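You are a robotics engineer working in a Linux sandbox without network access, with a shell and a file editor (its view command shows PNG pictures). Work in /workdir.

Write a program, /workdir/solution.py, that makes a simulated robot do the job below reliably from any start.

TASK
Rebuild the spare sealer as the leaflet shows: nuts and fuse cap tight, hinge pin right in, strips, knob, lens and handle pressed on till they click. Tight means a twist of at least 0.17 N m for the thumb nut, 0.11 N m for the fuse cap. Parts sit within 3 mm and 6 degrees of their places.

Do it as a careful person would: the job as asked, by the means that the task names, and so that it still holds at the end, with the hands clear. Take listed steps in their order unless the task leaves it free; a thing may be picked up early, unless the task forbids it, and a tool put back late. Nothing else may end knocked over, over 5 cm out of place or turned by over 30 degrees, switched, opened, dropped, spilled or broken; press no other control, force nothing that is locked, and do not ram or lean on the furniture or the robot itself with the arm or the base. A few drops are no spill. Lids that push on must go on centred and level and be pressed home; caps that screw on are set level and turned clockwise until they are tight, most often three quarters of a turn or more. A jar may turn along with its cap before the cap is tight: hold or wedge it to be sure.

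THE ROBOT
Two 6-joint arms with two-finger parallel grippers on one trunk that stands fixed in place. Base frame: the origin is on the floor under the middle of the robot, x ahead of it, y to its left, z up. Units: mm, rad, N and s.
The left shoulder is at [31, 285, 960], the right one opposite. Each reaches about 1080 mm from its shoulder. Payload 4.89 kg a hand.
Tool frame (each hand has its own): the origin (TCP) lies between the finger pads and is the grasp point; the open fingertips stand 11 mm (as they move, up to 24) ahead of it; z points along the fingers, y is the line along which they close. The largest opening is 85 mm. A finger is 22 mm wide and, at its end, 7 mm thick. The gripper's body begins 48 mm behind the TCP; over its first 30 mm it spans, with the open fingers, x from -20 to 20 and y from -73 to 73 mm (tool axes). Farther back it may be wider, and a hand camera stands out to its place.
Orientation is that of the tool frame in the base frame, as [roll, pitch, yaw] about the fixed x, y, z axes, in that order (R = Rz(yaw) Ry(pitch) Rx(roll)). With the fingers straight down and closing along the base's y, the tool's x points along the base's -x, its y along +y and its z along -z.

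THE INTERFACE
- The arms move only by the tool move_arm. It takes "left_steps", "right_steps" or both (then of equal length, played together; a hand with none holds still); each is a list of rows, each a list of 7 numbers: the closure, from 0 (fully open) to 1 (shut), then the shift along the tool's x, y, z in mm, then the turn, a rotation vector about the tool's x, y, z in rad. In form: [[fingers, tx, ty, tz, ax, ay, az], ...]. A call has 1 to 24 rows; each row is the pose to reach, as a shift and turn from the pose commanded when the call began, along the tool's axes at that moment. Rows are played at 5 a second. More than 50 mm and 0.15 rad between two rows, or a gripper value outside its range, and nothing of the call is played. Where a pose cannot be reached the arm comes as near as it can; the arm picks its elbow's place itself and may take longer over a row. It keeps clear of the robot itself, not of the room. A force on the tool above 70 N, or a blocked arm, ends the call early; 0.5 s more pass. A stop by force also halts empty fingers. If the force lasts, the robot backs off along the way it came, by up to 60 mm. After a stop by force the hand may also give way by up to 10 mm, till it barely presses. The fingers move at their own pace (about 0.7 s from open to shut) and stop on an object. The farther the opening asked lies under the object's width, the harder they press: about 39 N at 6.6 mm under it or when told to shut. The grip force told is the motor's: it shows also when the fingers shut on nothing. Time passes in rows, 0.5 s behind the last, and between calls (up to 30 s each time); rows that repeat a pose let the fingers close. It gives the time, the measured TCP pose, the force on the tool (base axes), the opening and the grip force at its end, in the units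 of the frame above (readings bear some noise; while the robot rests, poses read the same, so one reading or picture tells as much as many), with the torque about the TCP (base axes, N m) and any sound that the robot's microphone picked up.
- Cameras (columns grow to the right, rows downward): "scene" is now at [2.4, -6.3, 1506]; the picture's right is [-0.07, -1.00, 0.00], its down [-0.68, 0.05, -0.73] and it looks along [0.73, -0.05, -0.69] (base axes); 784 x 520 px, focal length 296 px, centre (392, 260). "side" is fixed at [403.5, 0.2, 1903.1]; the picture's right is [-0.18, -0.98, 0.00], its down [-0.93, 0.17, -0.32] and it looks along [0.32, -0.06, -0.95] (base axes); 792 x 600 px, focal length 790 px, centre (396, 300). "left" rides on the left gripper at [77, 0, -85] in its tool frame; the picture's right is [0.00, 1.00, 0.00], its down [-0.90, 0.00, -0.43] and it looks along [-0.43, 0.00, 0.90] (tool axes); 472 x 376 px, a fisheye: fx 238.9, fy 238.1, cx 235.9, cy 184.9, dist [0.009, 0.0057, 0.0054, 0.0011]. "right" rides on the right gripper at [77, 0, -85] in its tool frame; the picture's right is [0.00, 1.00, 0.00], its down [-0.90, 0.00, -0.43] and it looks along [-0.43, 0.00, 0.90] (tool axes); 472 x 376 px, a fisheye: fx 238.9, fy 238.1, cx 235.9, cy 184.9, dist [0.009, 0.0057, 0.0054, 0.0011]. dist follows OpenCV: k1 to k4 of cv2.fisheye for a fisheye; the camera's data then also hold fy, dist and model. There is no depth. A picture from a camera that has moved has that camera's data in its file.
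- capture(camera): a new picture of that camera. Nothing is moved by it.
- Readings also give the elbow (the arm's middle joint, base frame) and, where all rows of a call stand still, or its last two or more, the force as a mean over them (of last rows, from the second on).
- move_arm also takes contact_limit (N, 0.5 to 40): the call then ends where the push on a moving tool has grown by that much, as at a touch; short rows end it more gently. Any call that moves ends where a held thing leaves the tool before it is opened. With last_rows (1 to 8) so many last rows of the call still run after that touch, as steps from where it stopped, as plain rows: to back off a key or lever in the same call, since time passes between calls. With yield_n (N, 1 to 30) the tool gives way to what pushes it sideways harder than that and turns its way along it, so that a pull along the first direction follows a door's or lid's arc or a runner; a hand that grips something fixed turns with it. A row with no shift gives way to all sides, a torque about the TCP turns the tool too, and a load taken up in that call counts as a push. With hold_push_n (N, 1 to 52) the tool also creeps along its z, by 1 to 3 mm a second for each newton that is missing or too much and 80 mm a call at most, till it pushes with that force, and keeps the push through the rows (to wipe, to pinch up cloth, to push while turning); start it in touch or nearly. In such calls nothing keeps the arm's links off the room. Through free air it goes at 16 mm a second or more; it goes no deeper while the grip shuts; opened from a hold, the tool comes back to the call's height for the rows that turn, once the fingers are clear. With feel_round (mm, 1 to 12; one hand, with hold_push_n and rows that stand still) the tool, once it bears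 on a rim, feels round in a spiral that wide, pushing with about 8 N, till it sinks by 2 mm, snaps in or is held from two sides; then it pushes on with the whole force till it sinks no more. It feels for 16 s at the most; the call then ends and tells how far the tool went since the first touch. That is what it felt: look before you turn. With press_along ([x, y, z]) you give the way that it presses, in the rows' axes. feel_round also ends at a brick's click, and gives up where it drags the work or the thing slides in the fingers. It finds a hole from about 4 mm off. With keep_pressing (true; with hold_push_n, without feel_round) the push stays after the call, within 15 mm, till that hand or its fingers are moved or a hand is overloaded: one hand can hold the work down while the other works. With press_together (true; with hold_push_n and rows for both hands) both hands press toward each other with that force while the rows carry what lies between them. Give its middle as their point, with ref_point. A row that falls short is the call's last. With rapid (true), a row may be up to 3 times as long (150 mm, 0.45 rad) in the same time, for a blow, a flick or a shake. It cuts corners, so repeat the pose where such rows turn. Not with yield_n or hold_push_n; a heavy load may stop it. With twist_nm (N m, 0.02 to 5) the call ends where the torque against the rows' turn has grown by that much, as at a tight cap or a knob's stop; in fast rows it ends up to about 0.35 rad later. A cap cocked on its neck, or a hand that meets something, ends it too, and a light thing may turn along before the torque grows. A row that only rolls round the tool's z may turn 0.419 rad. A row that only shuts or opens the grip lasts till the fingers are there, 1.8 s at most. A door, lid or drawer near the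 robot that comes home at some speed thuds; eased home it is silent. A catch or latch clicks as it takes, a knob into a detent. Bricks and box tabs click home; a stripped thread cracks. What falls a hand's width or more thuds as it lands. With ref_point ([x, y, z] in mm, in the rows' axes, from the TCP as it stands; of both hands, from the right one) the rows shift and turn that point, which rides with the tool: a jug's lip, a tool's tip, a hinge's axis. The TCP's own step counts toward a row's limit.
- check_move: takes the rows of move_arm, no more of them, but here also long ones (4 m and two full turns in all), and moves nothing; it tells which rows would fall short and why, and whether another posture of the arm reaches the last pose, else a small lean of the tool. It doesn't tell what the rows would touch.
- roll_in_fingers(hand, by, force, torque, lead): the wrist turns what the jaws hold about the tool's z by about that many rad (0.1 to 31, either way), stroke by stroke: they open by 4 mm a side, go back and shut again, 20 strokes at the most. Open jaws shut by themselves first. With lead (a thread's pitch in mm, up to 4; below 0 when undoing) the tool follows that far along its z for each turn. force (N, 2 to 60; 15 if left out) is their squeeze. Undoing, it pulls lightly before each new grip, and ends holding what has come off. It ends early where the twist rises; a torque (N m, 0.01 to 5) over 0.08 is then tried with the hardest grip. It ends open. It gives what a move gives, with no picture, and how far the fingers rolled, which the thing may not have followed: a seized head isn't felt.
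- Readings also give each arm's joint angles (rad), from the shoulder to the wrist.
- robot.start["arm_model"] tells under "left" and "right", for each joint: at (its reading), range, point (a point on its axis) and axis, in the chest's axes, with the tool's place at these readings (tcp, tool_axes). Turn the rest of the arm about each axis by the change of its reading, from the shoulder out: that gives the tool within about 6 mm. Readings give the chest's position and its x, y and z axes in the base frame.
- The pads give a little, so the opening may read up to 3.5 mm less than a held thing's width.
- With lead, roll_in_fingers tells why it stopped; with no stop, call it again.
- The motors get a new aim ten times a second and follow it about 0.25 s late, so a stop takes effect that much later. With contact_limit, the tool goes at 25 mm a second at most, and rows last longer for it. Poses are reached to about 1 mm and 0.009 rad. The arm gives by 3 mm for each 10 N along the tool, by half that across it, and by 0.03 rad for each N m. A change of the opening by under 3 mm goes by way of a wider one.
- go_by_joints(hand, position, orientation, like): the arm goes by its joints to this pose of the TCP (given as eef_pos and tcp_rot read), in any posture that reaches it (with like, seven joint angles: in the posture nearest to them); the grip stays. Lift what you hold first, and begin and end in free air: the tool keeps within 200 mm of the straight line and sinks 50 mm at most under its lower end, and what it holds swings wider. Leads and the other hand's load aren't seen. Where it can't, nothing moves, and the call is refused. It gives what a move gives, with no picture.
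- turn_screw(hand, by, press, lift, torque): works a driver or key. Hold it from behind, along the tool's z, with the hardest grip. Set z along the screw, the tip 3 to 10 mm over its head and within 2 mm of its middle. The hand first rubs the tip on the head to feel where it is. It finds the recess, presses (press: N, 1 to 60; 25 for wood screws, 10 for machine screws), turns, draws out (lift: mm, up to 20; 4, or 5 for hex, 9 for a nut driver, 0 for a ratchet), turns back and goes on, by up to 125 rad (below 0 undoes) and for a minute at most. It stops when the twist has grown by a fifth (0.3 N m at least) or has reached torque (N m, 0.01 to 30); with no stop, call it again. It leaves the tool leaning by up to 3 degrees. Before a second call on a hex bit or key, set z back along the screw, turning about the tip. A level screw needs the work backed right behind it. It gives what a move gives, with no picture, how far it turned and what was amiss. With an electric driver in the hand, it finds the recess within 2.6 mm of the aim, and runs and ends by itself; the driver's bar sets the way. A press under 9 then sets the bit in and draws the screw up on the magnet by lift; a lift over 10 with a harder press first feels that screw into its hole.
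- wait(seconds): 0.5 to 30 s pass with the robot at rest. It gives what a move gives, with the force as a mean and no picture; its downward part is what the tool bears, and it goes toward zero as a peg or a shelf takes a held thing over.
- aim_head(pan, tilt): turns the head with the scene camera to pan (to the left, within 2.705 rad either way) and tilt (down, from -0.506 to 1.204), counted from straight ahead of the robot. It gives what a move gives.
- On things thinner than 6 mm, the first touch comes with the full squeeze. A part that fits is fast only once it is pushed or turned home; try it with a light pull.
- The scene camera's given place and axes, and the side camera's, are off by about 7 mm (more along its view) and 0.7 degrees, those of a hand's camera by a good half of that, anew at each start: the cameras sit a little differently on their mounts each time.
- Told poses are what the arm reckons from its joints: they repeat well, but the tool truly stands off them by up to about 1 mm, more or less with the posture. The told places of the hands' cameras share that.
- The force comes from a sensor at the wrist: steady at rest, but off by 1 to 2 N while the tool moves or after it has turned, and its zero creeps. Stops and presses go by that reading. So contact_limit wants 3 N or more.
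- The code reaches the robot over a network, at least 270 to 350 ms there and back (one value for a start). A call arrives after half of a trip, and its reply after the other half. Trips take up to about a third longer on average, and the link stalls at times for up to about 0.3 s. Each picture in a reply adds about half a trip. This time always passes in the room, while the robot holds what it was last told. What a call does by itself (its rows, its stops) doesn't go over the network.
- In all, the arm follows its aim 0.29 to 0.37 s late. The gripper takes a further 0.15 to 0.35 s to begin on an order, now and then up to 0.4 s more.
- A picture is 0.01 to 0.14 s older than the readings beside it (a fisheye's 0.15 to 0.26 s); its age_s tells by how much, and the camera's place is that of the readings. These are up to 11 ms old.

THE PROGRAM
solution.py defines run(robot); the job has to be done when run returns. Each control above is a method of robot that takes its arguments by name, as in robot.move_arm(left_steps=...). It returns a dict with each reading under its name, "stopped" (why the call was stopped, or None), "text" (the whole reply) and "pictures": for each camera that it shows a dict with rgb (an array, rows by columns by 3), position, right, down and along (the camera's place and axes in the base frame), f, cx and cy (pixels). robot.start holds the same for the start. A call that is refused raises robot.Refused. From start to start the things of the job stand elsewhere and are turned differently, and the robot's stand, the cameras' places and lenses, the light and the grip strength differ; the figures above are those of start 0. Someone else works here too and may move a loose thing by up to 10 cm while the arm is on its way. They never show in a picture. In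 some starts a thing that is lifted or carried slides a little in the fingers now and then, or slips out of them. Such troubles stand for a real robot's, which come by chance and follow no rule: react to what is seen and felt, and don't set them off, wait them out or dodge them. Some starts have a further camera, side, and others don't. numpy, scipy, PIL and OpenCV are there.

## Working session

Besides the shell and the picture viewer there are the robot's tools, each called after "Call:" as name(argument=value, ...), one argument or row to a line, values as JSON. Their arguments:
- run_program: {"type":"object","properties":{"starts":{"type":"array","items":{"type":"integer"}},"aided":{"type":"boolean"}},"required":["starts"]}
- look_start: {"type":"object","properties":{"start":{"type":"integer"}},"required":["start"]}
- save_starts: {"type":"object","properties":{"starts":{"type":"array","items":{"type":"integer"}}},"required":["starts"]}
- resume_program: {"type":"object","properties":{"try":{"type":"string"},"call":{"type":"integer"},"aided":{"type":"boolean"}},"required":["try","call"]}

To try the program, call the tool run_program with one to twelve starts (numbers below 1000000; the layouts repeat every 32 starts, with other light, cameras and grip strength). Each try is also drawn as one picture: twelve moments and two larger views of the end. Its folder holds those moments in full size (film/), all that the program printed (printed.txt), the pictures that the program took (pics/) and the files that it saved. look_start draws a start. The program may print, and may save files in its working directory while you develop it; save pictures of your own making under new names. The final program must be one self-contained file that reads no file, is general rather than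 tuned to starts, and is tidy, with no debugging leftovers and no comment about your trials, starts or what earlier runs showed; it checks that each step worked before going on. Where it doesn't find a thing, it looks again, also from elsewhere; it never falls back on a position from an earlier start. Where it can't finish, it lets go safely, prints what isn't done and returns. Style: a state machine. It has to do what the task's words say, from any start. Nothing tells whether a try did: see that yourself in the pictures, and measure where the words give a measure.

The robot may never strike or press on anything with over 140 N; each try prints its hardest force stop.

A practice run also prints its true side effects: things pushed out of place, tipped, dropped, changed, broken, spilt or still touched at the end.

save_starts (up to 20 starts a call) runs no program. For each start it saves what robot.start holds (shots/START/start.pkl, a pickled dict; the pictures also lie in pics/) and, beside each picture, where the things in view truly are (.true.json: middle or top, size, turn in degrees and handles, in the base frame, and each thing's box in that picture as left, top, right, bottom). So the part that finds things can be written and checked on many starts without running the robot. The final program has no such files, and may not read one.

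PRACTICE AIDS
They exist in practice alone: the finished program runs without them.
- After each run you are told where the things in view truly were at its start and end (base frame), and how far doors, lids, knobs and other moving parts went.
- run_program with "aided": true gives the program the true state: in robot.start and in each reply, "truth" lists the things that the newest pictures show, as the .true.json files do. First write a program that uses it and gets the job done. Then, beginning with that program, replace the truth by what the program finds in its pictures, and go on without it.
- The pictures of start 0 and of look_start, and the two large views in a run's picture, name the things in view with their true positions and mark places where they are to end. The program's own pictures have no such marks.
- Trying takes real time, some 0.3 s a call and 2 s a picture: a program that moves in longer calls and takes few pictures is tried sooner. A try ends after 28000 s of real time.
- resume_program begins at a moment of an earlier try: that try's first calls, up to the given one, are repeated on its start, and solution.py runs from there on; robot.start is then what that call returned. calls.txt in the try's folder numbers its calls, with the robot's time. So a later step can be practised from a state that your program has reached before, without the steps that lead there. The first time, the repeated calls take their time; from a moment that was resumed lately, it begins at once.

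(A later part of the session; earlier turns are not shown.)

View /workdir/v/lay0.png

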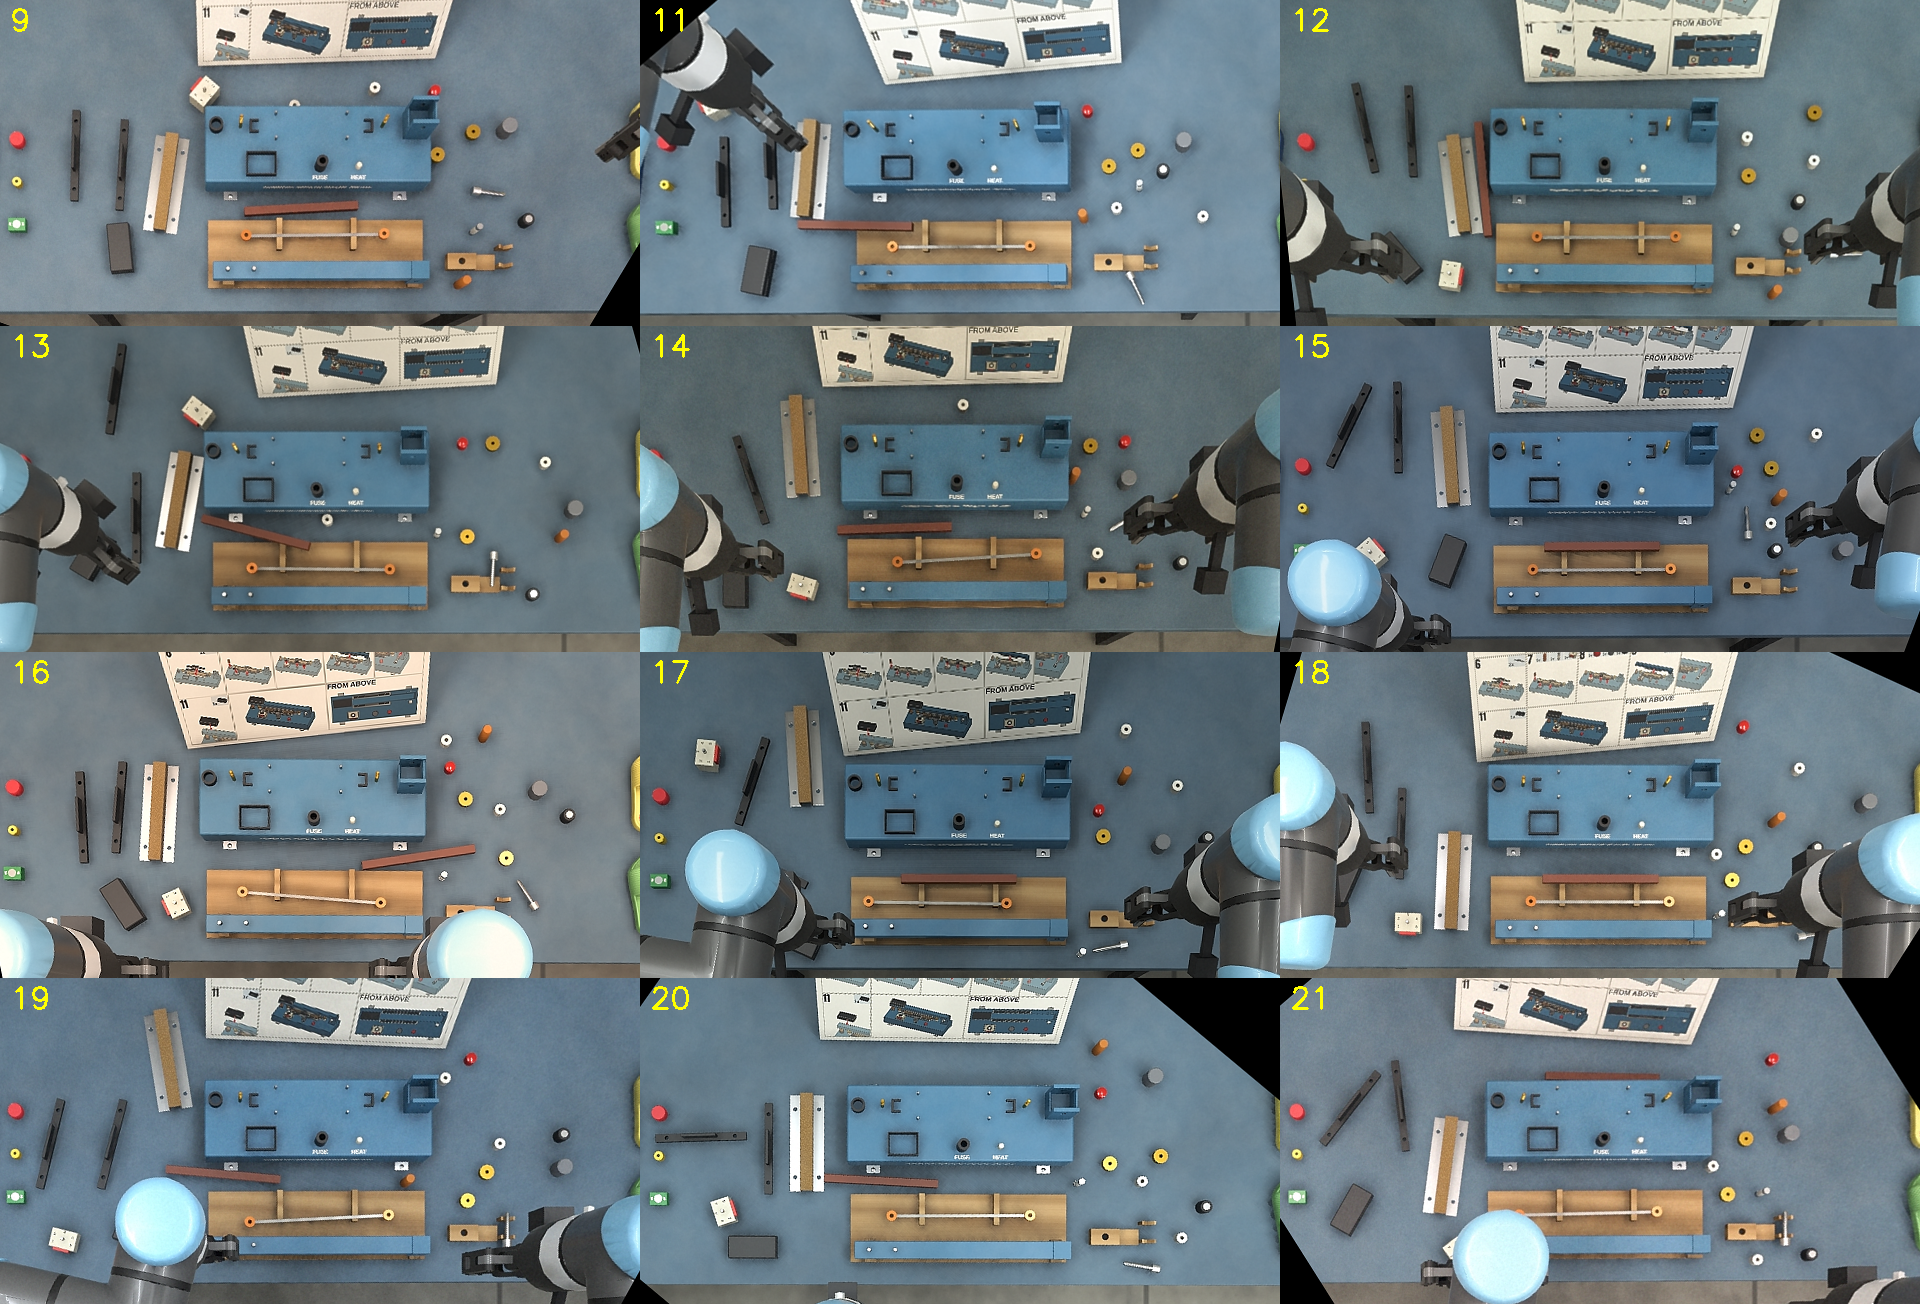

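View /workdir/v/lay1.png

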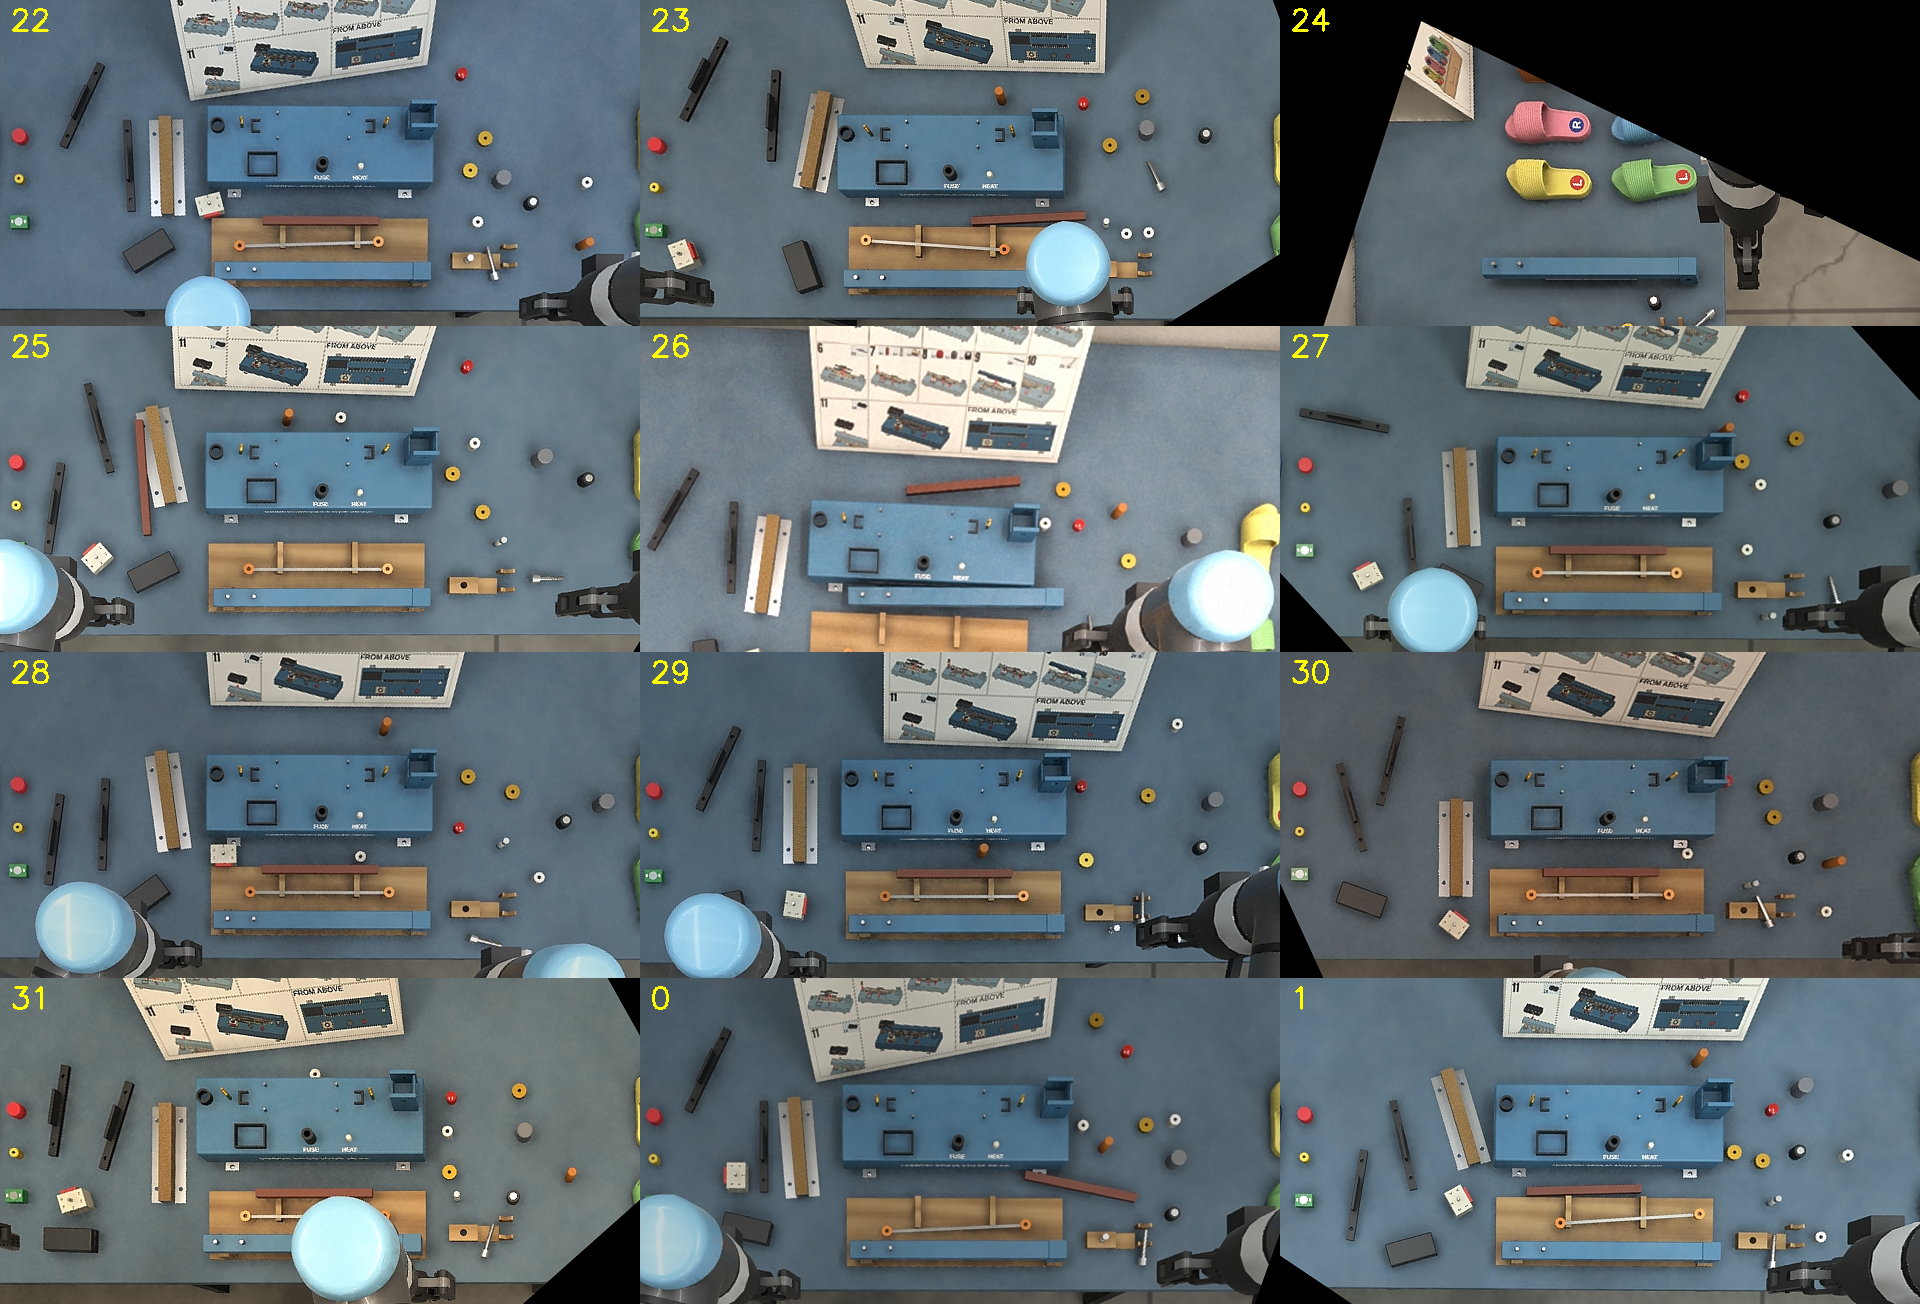

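```bash
cd /workdir; cat > /tmp/k.py <<'E'
import pickle,numpy as np
from scipy.spatial.transform import Rotation as Ro
np.set_printoptions(precision=3,suppress=True,linewidth=150)
for s in (0,1,9,11):
  d=pickle.load(open(f'shots/{s}/start.pkl','rb'))
  for h in ('left','right'):
    m=d['arm_model'][h]
    at=np.array(m['at']);P=np.array(m['point']);A=np.array(m['axis'])
    T=np.eye(4); out=[]
    q=np.array([0,0,0,0,0,0,0.])
    for i in (0,1,3,4,5,6):
        out.append(np.r_[T[:3,:3]@P[i]+T[:3,3],T[:3,:3]@A[i]])
        R=Ro.from_rotvec(A[i]/np.linalg.norm(A[i])*(q[i]-at[i])).as_matrix()
        S=np.eye(4);S[:3,:3]=R;S[:3,3]=P[i]-R@P[i];T=T@S
    print(s,h,d[h+'_joint angles'],d[h+'_tcp_rot']);
    if s<2: print(np.array(out));print(T[:3,:3]@m['tcp']+T[:3,3]);print(T[:3,:3]@np.array(m['tool_axes']).T)
    else: print(m['tool_axes'])
E
python3 /tmp/k.py
cat > solution.py <<'E'
import time,os,sys
import numpy as np
def run(robot):
    print(os.getcwd(), __file__)
    print([a for a in dir(robot) if not a.startswith('_')])
    t=time.time()
    r=robot.move_arm(right_steps=[[0,-10*i,0,5*i,0,0,0] for i in range(1,21)])
    print(time.time()-t, {k:v for k,v in r.items() if k!='pictures'}, list(r['pictures']))
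    t=time.time()
    r=robot.capture(camera='right')
    print(time.time()-t, {k:v for k,v in r.items() if k!='pictures'}, list(r['pictures']))
    t=time.time()
    r=robot.wait(seconds=10)
    print(time.time()-t, r['time'])
    t=time.time()
    r=robot.check_move(right_steps=[[0,-400,0,100,0,0,0]])
    print(time.time()-t, r)
    t=time.time()
    r=robot.move_arm(right_steps=[[1,0,0,0,0,0,0]])
    print(time.time()-t, r['text'])
    for c in ('right','left','scene','side'):
        t=time.time()
        r=robot.capture(camera=c)
        print(c,time.time()-t)
E
```

```text
0 left [0.211, 0.051, 0.0, 1.672, 1.721, 1.571, 0.209] [-3.142, -0.002, 3.14]
[[ 60.    420.      0.      0.      0.     -1.   ]
 [ 60.066 281.962   0.     -0.      1.      0.   ]
 [ 60.002 412.971 424.948  -0.      1.      0.   ]
 [ 59.974 412.989 816.936   0.     -1.      0.   ]
 [ 60.031 285.994 816.937   1.      0.     -0.   ]
 [159.993 185.964 816.873  -0.      1.     -0.   ]]
[160.026  43.964 816.947]
[[-1. -0.  0.]
 [-0. -0. -1.]
 [ 0. -1.  0.]]
0 right [-0.19, -0.052, 0.0, 1.712, 1.662, 1.573, -0.19] [-3.138, 0.002, 3.142]
[[  60.    -420.       0.       0.       0.       1.   ]
 [  60.033 -281.99     0.       0.       1.       0.   ]
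 [  59.936 -413.047  424.998    0.       1.      -0.   ]
 [  59.853 -412.97   817.013   -0.      -1.      -0.   ]
 [  59.873 -285.962  817.013   -1.       0.      -0.   ]
 [ 159.948 -185.962  816.977    0.       1.       0.   ]]
[159.93  -43.861 817.053]
[[-1. -0.  0.]
 [ 0. -0.  1.]
 [-0.  1.  0.]]
1 left [0.492, 0.119, 0.0, 1.552, 1.669, 1.571, 0.494] [-3.142, 0.0, -3.142]
[[ 60.    420.      0.      0.      0.     -1.   ]
 [ 60.034 281.976   0.     -0.      1.      0.   ]
 [ 59.996 412.972 424.959  -0.      1.     -0.   ]
 [ 59.969 413.031 816.991   0.     -1.     -0.   ]
 [ 59.993 286.013 816.991   1.      0.     -0.   ]
 [159.952 186.025 816.931   0.      1.      0.   ]]
[159.92   43.925 817.028]
[[-1. -0. -0.]
 [ 0.  0. -1.]
 [ 0. -1. -0.]]
1 right [-0.07, 0.0, 0.0, 1.648, 1.649, 1.571, -0.068] [-3.142, 0.0, 3.14]
[[  60.    -420.       0.       0.       0.       1.   ]
 [  59.967 -281.973    0.      -0.       1.       0.   ]
 [  59.945 -412.961  425.      -0.       1.       0.   ]
 [  59.855 -412.994  817.03     0.      -1.      -0.   ]
 [  59.884 -285.988  817.03    -1.      -0.      -0.   ]
 [ 159.813 -185.972  816.971   -0.       1.      -0.   ]]
[159.793 -43.872 817.023]
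[[-1. -0. -0.]
 [-0.  0.  1.]
 [-0.  1. -0.]]
9 left [0.595, 0.236, 0.0, 1.389, 1.627, 1.571, 0.595] [-3.141, 0.002, 3.141]
[[-1.0, -0.0002, -0.001], [-0.0002, 1.0, -0.0006], [0.001, -0.0006, -1.0]]
9 right [-0.833, -0.199, 0.0, 1.911, 1.712, 1.573, -0.833] [-3.14, -0.002, -3.142]
[[-1.0, 0.0005, 0.002], [0.0005, 1.0, -0.0013], [-0.002, -0.0013, -1.0]]
11 left [-0.564, 0.073, 0.0, 1.766, 1.84, 1.571, -0.564] [3.141, 0.0, -3.141]
[[-1.0, -0.0001, 0.0002], [-0.0001, 1.0, -0.0001], [-0.0002, -0.0001, -1.0]]
11 right [0.508, 0.389, 0.0, 1.358, 1.751, 1.571, 0.508] [3.14, 0.002, 3.141]
[[-1.0, -0.0002, -0.0015], [-0.0002, 1.0, 0.0014], [0.0015, 0.0014, -1.0]]
```

Call:
run_program(
  starts=[0],
  aided=true,
)

```text
start 0: the program ran to its end; ended at 20 s after 9 calls; force stops 0; side effects: none; picture: runs/003_start0/film.png
truly, at the start (base frame, mm): ceramic bush middle [885.0, -496.0, 747.0], turned -21.0 degrees; ceramic bush middle [875.0, -335.0, 747.0], turned -55.0 degrees; insulating bar middle [769.0, -331.0, 749.0], turned -101.0 degrees; heating element middle [694.0, -111.0, 757.0], turned -88.0 degrees; glass cloth cover middle [837.0, 164.0, 749.0], turned 5.0 degrees; timer module middle [783.0, 271.0, 757.0], turned 180.0 degrees; cartridge fuse middle [675.0, -366.0, 759.0], turned -90.0 degrees; rubber buffer middle [838.0, -371.0, 761.0], turned 0.0 degrees; spare sealer arm middle [650.0, -112.0, 776.0], turned -90.0 degrees; hinge pin middle [661.0, -440.0, 756.0], turned -87.0 degrees; thumb nut middle [1060.0, -359.0, 746.0], turned 96.0 degrees; thumb nut middle [876.0, -446.0, 746.0], turned -41.0 degrees; clamp strip middle [840.0, 225.0, 753.0], turned 0.0 degrees; clamp strip middle [974.0, 323.0, 753.0], turned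 -26.0 degrees; timer knob middle [721.0, -493.0, 749.0], turned 157.0 degrees; fuse cap middle [815.0, -497.0, 754.0], turned 40.0 degrees
truly, at the end (base frame, mm): ceramic bush middle [885.0, -496.0, 747.0], turned -21.0 degrees; ceramic bush middle [875.0, -335.0, 747.0], turned -55.0 degrees; insulating bar middle [769.0, -331.0, 749.0], turned -101.0 degrees; heating element middle [694.0, -111.0, 757.0], turned -88.0 degrees; glass cloth cover middle [837.0, 164.0, 749.0], turned 5.0 degrees; timer module middle [783.0, 271.0, 757.0], turned 180.0 degrees; cartridge fuse middle [675.0, -366.0, 759.0], turned -90.0 degrees; rubber buffer middle [838.0, -371.0, 761.0], turned 0.0 degrees; spare sealer arm middle [650.0, -112.0, 776.0], turned -90.0 degrees; hinge pin middle [661.0, -440.0, 756.0], turned -87.0 degrees; thumb nut middle [1060.0, -359.0, 746.0], turned 96.0 degrees; thumb nut middle [876.0, -446.0, 746.0], turned -41.0 degrees; clamp strip middle [840.0, 225.0, 753.0], turned 0.0 degrees; clamp strip middle [974.0, 323.0, 753.0], turned -26.0 degrees; timer knob middle [721.0, -493.0, 749.0], turned 157.0 degrees; fuse cap middle [815.0, -497.0, 754.0], turned 40.0 degrees
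ze': [44.0, 37.0, 35.0], 'yaw': 180.0, 'tilt': 0, 'foot_top_z': [740.0, 775.0]}, {'name': 'cartridge fuse', 'centre': [675.0, -366.0, 759.0], 'size': [10.0, 10.0, 38.0], 'yaw': -90.0, 'tilt': 0, 'foot_top_z': [740.0, 778.0]}, {'name': 'rubber buffer', 'centre': [838.0, -371.0, 761.0], 'size': [16.0, 16.0, 42.0], 'yaw': 0.0, 'tilt': 0, 'foot_top_z': [740.0, 782.0]}, {'name': 'spare sealer arm', 'centre': [650.0, -112.0, 776.0], 'size': [367.0, 30.0, 52.0], 'yaw': -90.0, 'tilt': 0, 'foot_top_z': [750.0, 802.0]}, {'name': 'hinge pin', 'centre': [661.0, -440.0, 756.0], 'size': [16.0, 61.0, 16.0], 'yaw': -87.0, 'tilt': 19, 'foot_top_z': [738.0, 773.0]}, {'name': 'thumb nut', 'centre': [1060.0, -359.0, 746.0], 'size': [25.0, 25.0, 13.0], 'yaw': 96.0, 'tilt': 0, 'foot_top_z': [740.0, 753.0]}, {'name': 'thumb nut', 'centre': [876.0, -446.0, 746.0], 'size': [25.0, 25.0, 13.0], 'yaw': -41.0, 'tilt': 0, 'foot_top_z': [740.0, 753.0]}, {'name': 'clamp strip', 'centre': [840.0, 225.0, 753.0], 'size': [160.0, 14.0, 27.0], 'yaw': 0.0, 'tilt': 0, 'foot_top_z': [740.0, 767.0]}, {'name': 'clamp strip', 'centre': [974.0, 323.0, 753.0], 'size': [160.0, 14.0, 27.0], 'yaw': -26.0, 'tilt': 0, 'foot_top_z': [740.0, 767.0]}, {'name': 'timer knob', 'centre': [721.0, -493.0, 749.0], 'size': [23.0, 23.0, 18.0], 'yaw': 157.0, 'tilt': 0, 'foot_top_z': [740.0, 758.0]}, {'name': 'fuse cap', 'centre': [815.0, -497.0, 754.0], 'size': [28.0, 28.0, 28.0], 'yaw': 40.0, 'tilt': 0, 'foot_top_z': [740.0, 768.0]}], 'pictures': {}}
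1.3170149326324463 time: 18.6
left_eef_pos: [529.7, 182.1, 1082.9]
left_tcp_rot: [-3.142, -0.002, 3.14]
left_force: [0.6, -0.4, 0.1]
left_mean force: [0.69, -0.18, -0.02]
left_wrist_torque: [0.03, 0.08, -0.04]
left_finger_gap: 85.3
left_grasp_force: 0.1
left_joint angles: [0.211, 0.051, 0.0, 1.672, 1.721, 1.571, 0.209]
left_elbow: [79.9, 409.0, 1384.0]
right_eef_pos: [745.3, -378.5, 1007.9]
right_tcp_rot: [-3.14, 0.002, 3.142]
right_force: [-0.1, 0.9, 0.4]
right_mean force: [-0.22, 1.04, 0.13]
right_wrist_torque: [-0.15, -0.01, 0.0]
right_finger_gap: 0.0
right_grasp_force: 31.5
right_joint angles: [-0.134, 0.468, 0.0, 1.333, 1.803, 1.573, -0.134]
right_elbow: [251.0, -438.8, 1339.0]
right joints allow a turn about the tool's z of: [3.142, -2.793]
chest position: [-0.1, 0.0, 960.1]
chest axes: [[1.0, 0.0, 0.0], [0.0, 1.0, 0.0], [0.0, 0.0, 1.0]]
head pan, tilt: [-0.072, 0.754]
right 1.1866981983184814
left 1.126335620880127
scene 1.1034324169158936
side 1.0998544692993164
```

```bash
cd /workdir; ls -R runs | head -50; cat runs/003_start0/calls.txt; sed -e "s/'truth': \[.*\]}\]/TRUTH/" runs/003_start0/printed.txt | cut -c1-2600 | head -12
```

```text
runs:
003_start0

runs/003_start0:
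calls.txt
film
film.png
pics
printed.txt
solution.py

runs/003_start0/film:
00_0s.png
01_0s.png
02_5s.png
03_5s.png
04_5s.png
05_16s.png
06_16s.png
07_20s.png
08_20s.png
09_20s.png
10_20s.png
11_20s.png

runs/003_start0/pics:
000_left.json
000_left.png
000_right.json
000_right.png
000_scene.json
000_scene.png
000_side.json
000_side.png
002_right.json
002_right.png
008_right.json
008_right.png
009_left.json
009_left.png
010_scene.json
010_scene.png
011_side.json
011_side.png
1 4.9 s move_arm
2 5.2 s capture
3 16.2 s wait
4 16.6 s check_move
5 18.6 s move_arm
6 18.9 s capture
7 19.3 s capture
8 19.7 s capture
9 20.1 s capture
/workdir/runs/003_start0 solution.py
['Refused', 'start']
3.458056688308716 {'stopped': None, 'text': "time: 4.9\nleft_eef_pos: [529.7, 182.2, 1082.9]\nleft_tcp_rot: [-3.142, -0.002, 3.14]\nleft_force: [1.1, -0.5, -0.2]\nleft_wrist_torque: [0.05, 0.16, -0.02]\nleft_finger_gap: 85.3\nleft_grasp_force: 0.0\nleft_joint angles: [0.211, 0.051, 0.0, 1.672, 1.721, 1.571, 0.209]\nleft_elbow: [79.9, 409.0, 1384.0]\nright_eef_pos: [745.5, -378.3, 1007.9]\nright_tcp_rot: [-3.138, 0.0, 3.142]\nright_force: [-0.1, 0.7, 0.0]\nright_wrist_torque: [-0.1, -0.01, 0.0]\nright_finger_gap: 85.3\nright_grasp_force: 0.1\nright_joint angles: [-0.134, 0.468, 0.0, 1.333, 1.803, 1.573, -0.134]\nright_elbow: [251.0, -438.8, 1339.0]\nright joints allow a turn about the tool's z of: [3.142, -2.793]\nchest position: [-0.1, 0.0, 960.1]\nchest axes: [[1.0, 0.0, 0.0], [0.0, 1.0, 0.0], [0.0, 0.0, 1.0]]\nhead pan, tilt: [-0.072, 0.754]", 'time': 4.9, 'left_eef_pos': [529.7, 182.2, 1082.9], 'left_tcp_rot': [-3.142, -0.002, 3.14], 'left_force': [1.1, -0.5, -0.2], 'left_wrist_torque': [0.05, 0.16, -0.02], 'left_finger_gap': 85.3, 'left_grasp_force': 0.0, 'left_joint angles': [0.211, 0.051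, 0.0, 1.672, 1.721, 1.571, 0.209], 'left_elbow': [79.9, 409.0, 1384.0], 'right_eef_pos': [745.5, -378.3, 1007.9], 'right_tcp_rot': [-3.138, 0.0, 3.142], 'right_force': [-0.1, 0.7, 0.0], 'right_wrist_torque': [-0.1, -0.01, 0.0], 'right_finger_gap': 85.3, 'right_grasp_force': 0.1, 'right_joint angles': [-0.134, 0.468, 0.0, 1.333, 1.803, 1.573, -0.134], 'right_elbow': [251.0, -438.8, 1339.0], "right joints allow a turn about the tool's z of": [3.142, -2.793], 'chest position': [-0.1, 0.0, 960.1], 'chest axes': [[1.0, 0.0, 0.0], [0.0, 1.0, 0.0], [0.0, 0.0, 1.0]], 'head pan, tilt': [-0.072, 0.754], TRUTH} []
1.3943874835968018 {'stopped': None, 'text': 'taken', 'taken': '', TRUTH} ['right']
5.2582106590271 16.2
0.6060271263122559 {'stopped': None, 'text': 'right hand would fall short: row 1 (row 1: joint 3 at its end (1 is at the shoulder); short by 200.0 mm and 0.0 rad; no clear posture reaches the last pose from here)', 'right hand would fall short': 'row 1 (row 1: joint 3 at its end (1 is at the shoulder); short by 200.0 mm and 0.0 rad; no clear posture reaches the last pose from here)', TRUTH, 'pictures': {}}
1.3170149326324463 time: 18.6
left_eef_pos: [529.7, 182.1, 1082.9]
left_tcp_rot: [-3.142, -0.002, 3.14]
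left_force: [0.6, -0.4, 0.1]
left_mean force: [0.69, -0.18, -0.02]
left_wrist_torque: [0.03, 0.08, -0.04]
```

View /workdir/runs/003_start0/film.png

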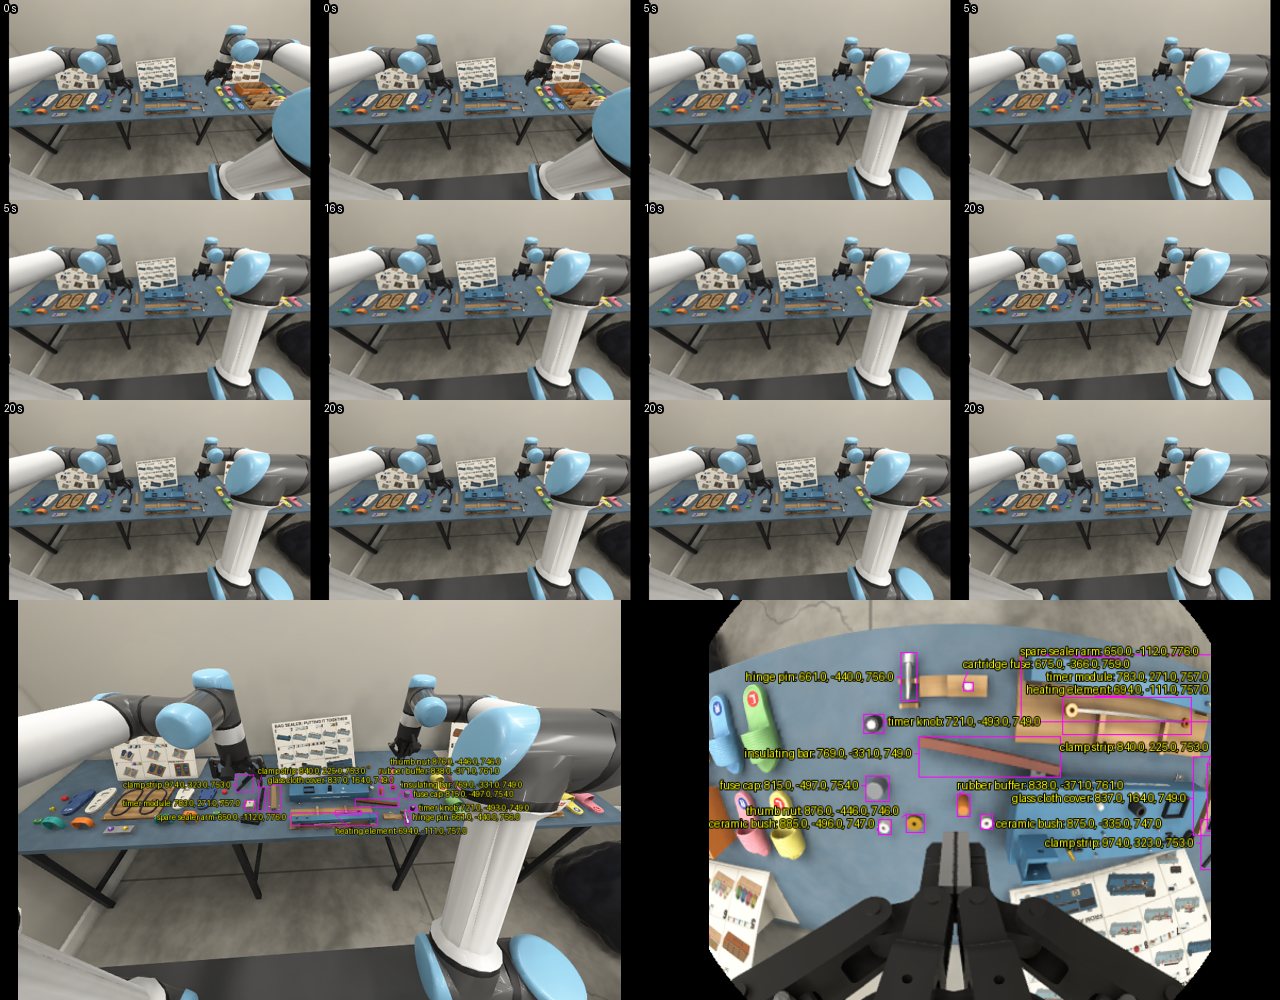

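```bash
cd /workdir; cat > /tmp/k.py <<'E'
import pickle,numpy as np
from scipy.spatial.transform import Rotation as Ro
np.set_printoptions(precision=4,suppress=True,linewidth=150)
for h in ('left','right'):
  o=[]
  for s in range(32):
    d=pickle.load(open(f'shots/{s}/start.pkl','rb'))
    c=d['pictures'][h];R=Ro.from_euler('xyz',d[h+'_tcp_rot']).as_matrix()
    o.append(np.r_[R.T@(c['position']-d[h+'_eef_pos']),R.T@c['right'],R.T@c['along']])
  print(np.mean(o,0),np.std(o,0))
E
python3 /tmp/k.py
mkdir -p dev; cat > dev/x.py <<'E'
"""exploration helpers"""
import numpy as np, time, pickle
from scipy.spatial.transform import Rotation as Ro
np.set_printoptions(precision=2,suppress=True,linewidth=160)
def rot(axis,a): 
    return Ro.from_rotvec(np.eye(3)['xyz'.index(axis)]*a).as_matrix()
def pose(p=(0,0,0),R=np.eye(3)):
    T=np.eye(4);T[:3,:3]=R;T[:3,3]=p;return T
inv=np.linalg.inv
DOWN=np.diag([-1.,1,-1])
def tool(p,yaw=0,pitch=0,roll=0):
    """pitch>0: fingers point away from camera side (camera goes under)"""
    return pose(p,rot('z',np.radians(yaw))@rot('x',np.radians(roll))@rot('y',-np.radians(pitch))@DOWN)
R0=np.array([[-1.,0,0],[0,0,1],[0,1,0]])
M=np.diag([1.,-1,1])
def ik(hand,T):
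    R,p=T[:3,:3],T[:3,3]
    if hand=='left': R,p=M@R@M,M@p
    W=p-242*R[:,2]-[60,-420,960]
    r=np.hypot(*W[:2]); q1=np.arctan2(W[1],W[0])-np.arcsin(134/r)
    Rp=rot('z',-q1)@R; z=Rp[:,2]
    q5=np.arccos(z[1]); phi=np.arctan2(-z[0],-z[2])
    a=np.sqrt(r*r-134**2)-100*np.cos(phi); b=W[2]+100*np.sin(phi)
    d=np.hypot(a,b)
    c=(d*d-425**2-392**2)/(2*425*392)
    q3=np.arccos(np.clip(c,-1,1)); q2=np.arctan2(a,b)-np.arctan2(392*np.sin(q3),425+392*np.cos(q3))
    Q=rot('x',q5)@rot('y',-phi)@Rp@R0.T
    q6=np.arctan2(Q[0,2],Q[0,0])
    return np.array([q1,q2,q3,q2+q3-phi,q5,q6]),817-d
class Arm:
    def __init__(s,robot,hand):
        s.r=robot;s.h=hand;s.grip=0.;s.upd(robot.start)
    def upd(s,r):
        s.last=r
        s.T=pose(r[s.h+'_eef_pos'],Ro.from_euler('xyz',r[s.h+'_tcp_rot']).as_matrix())
        s.gap=r[s.h+'_finger_gap']; return r
    def rows(s,Ts,step=45,ang=0.14,grip=None):
        if grip is not None: s.grip=grip
        out=[];A=s.T;I=inv(s.T)
        for B in Ts:
            rv=Ro.from_matrix(A[:3,:3].T@B[:3,:3]).as_rotvec()
            n=max(1,int(np.ceil(max(np.linalg.norm(B[:3,3]-A[:3,3])/step,np.linalg.norm(rv)/ang))))
            for i in range(1,n+1):
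                X=I@pose(A[:3,3]+(B[:3,3]-A[:3,3])*i/n,A[:3,:3]@Ro.from_rotvec(rv*i/n).as_matrix())
                out.append([s.grip,*X[:3,3],*Ro.from_matrix(X[:3,:3]).as_rotvec()])
            A=B
        return [[float(v) for v in r] for r in out]
    def move(s,T,step=45,ang=0.12,grip=None,**kw):
        while True:
            rows=s.rows([T],step,ang,grip)
            r=s.upd(s.r.move_arm(**{s.h+'_steps':rows[:24]},**kw))
            if r['stopped'] or len(rows)<=24: return r
    def fast(s,T,**kw): return s.move(T,60,0.3,rapid=True,**kw)
    def raw(s,rows,**kw):
        s.grip=rows[-1][0]
        return s.upd(s.r.move_arm(**{s.h+'_steps':[[float(v) for v in r] for r in rows]},**kw))
    def jaw(s,gap,n=1): return s.raw([[1-gap/85,0,0,0,0,0,0]]*n)
    def snap(s,tag='',cam=None):
        r=s.r.capture(camera=cam or s.h); p=r['pictures'][cam or s.h]
        p=dict(p,T=s.T,gap=s.gap,hand=s.h,truth=r.get('truth'))
        pickle.dump(p,open(f'{tag}.pkl','wb')); return p
    def say(s,tag=''):
        r=s.last;h=s.h
        ex=[l for l in r['text'].split('\n') if not l.startswith(('left_','right_','chest','head','time','left joints','right joints'))]
        print(tag,'t',r['time'],r[h+'_eef_pos'],r[h+'_tcp_rot'],'F',r[h+'_force'],'M',r[h+'_wrist_torque'],'gap',r[h+'_finger_gap'],r[h+'_grasp_force'],r['stopped'] or '',*ex)
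E
cat > solution.py <<'E'
import sys; sys.path.insert(0,'/workdir/dev')
from x import *
def run(robot):
    t0=time.time(); print('begin',t0)
    R=Arm(robot,'right');L=Arm(robot,'left')
    print(ik('right',R.T),robot.start['right_joint angles'],ik('left',L.T),robot.start['left_joint angles'])
    y0=[t for t in robot.start['truth'] if t['name']=='spare sealer arm'][0]['centre'][1]+2
    L.fast(tool([560,y0+420,1050]))
    k=0
    for p,yaw,pitch in [((800,-60,950),0,0),((850,-120,880),0,0),((880,-170,880),0,-25),((860,-40,850),0,-20),((800,-190,850),0,15),((860,-100,890),80,0),((860,-170,880),140,-10),((850,-100,890),-60,-10),
                        ((860,-330,850),0,0),((720,-330,840),0,0),((670,-330,820),90,0),((640,-170,850),0,15),((700,-100,860),0,-25),((700,-100,860),140,0)]:
        T=tool(np.array(p)+[0,y0,0],yaw,pitch); print(ik('right',T))
        R.fast(T);R.say(k);R.snap(f'r{k:02d}');k+=1
    R.fast(tool([600,y0-400,1050]))
    k=0
    for p,yaw,pitch in [((800,60,950),0,0),((850,120,870),0,0),((880,150,860),0,-25),((860,60,850),0,-20),((800,130,840),0,15),((860,100,880),-80,0),((860,170,870),-140,-10),((850,100,890),60,-10),
                        ((860,330,860),0,0),((760,330,840),0,0),((820,330,830),-90,0),((660,350,830),-60,0),((640,150,850),0,15),((700,100,860),0,-25),((700,100,860),-140,0)]:
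        T=tool(np.array(p)+[0,y0,0],yaw,pitch); print(ik('left',T))
        L.fast(T);L.say(k);L.snap(f'l{k:02d}');k+=1
    print('end',time.time(),time.time()-t0)
E
```

```text
[ 76.8023   0.0323 -84.3327  -0.0003   1.       0.      -0.4302  -0.0002   0.9027] [0.2479 0.2516 0.1784 0.0011 0.     0.0011 0.001  0.0012 0.0005]
[ 76.8412   0.0934 -84.3731  -0.0002   1.      -0.0002  -0.4302   0.0001   0.9027] [0.8724 0.8614 0.1772 0.0013 0.     0.0011 0.0009 0.0011 0.0004]
```

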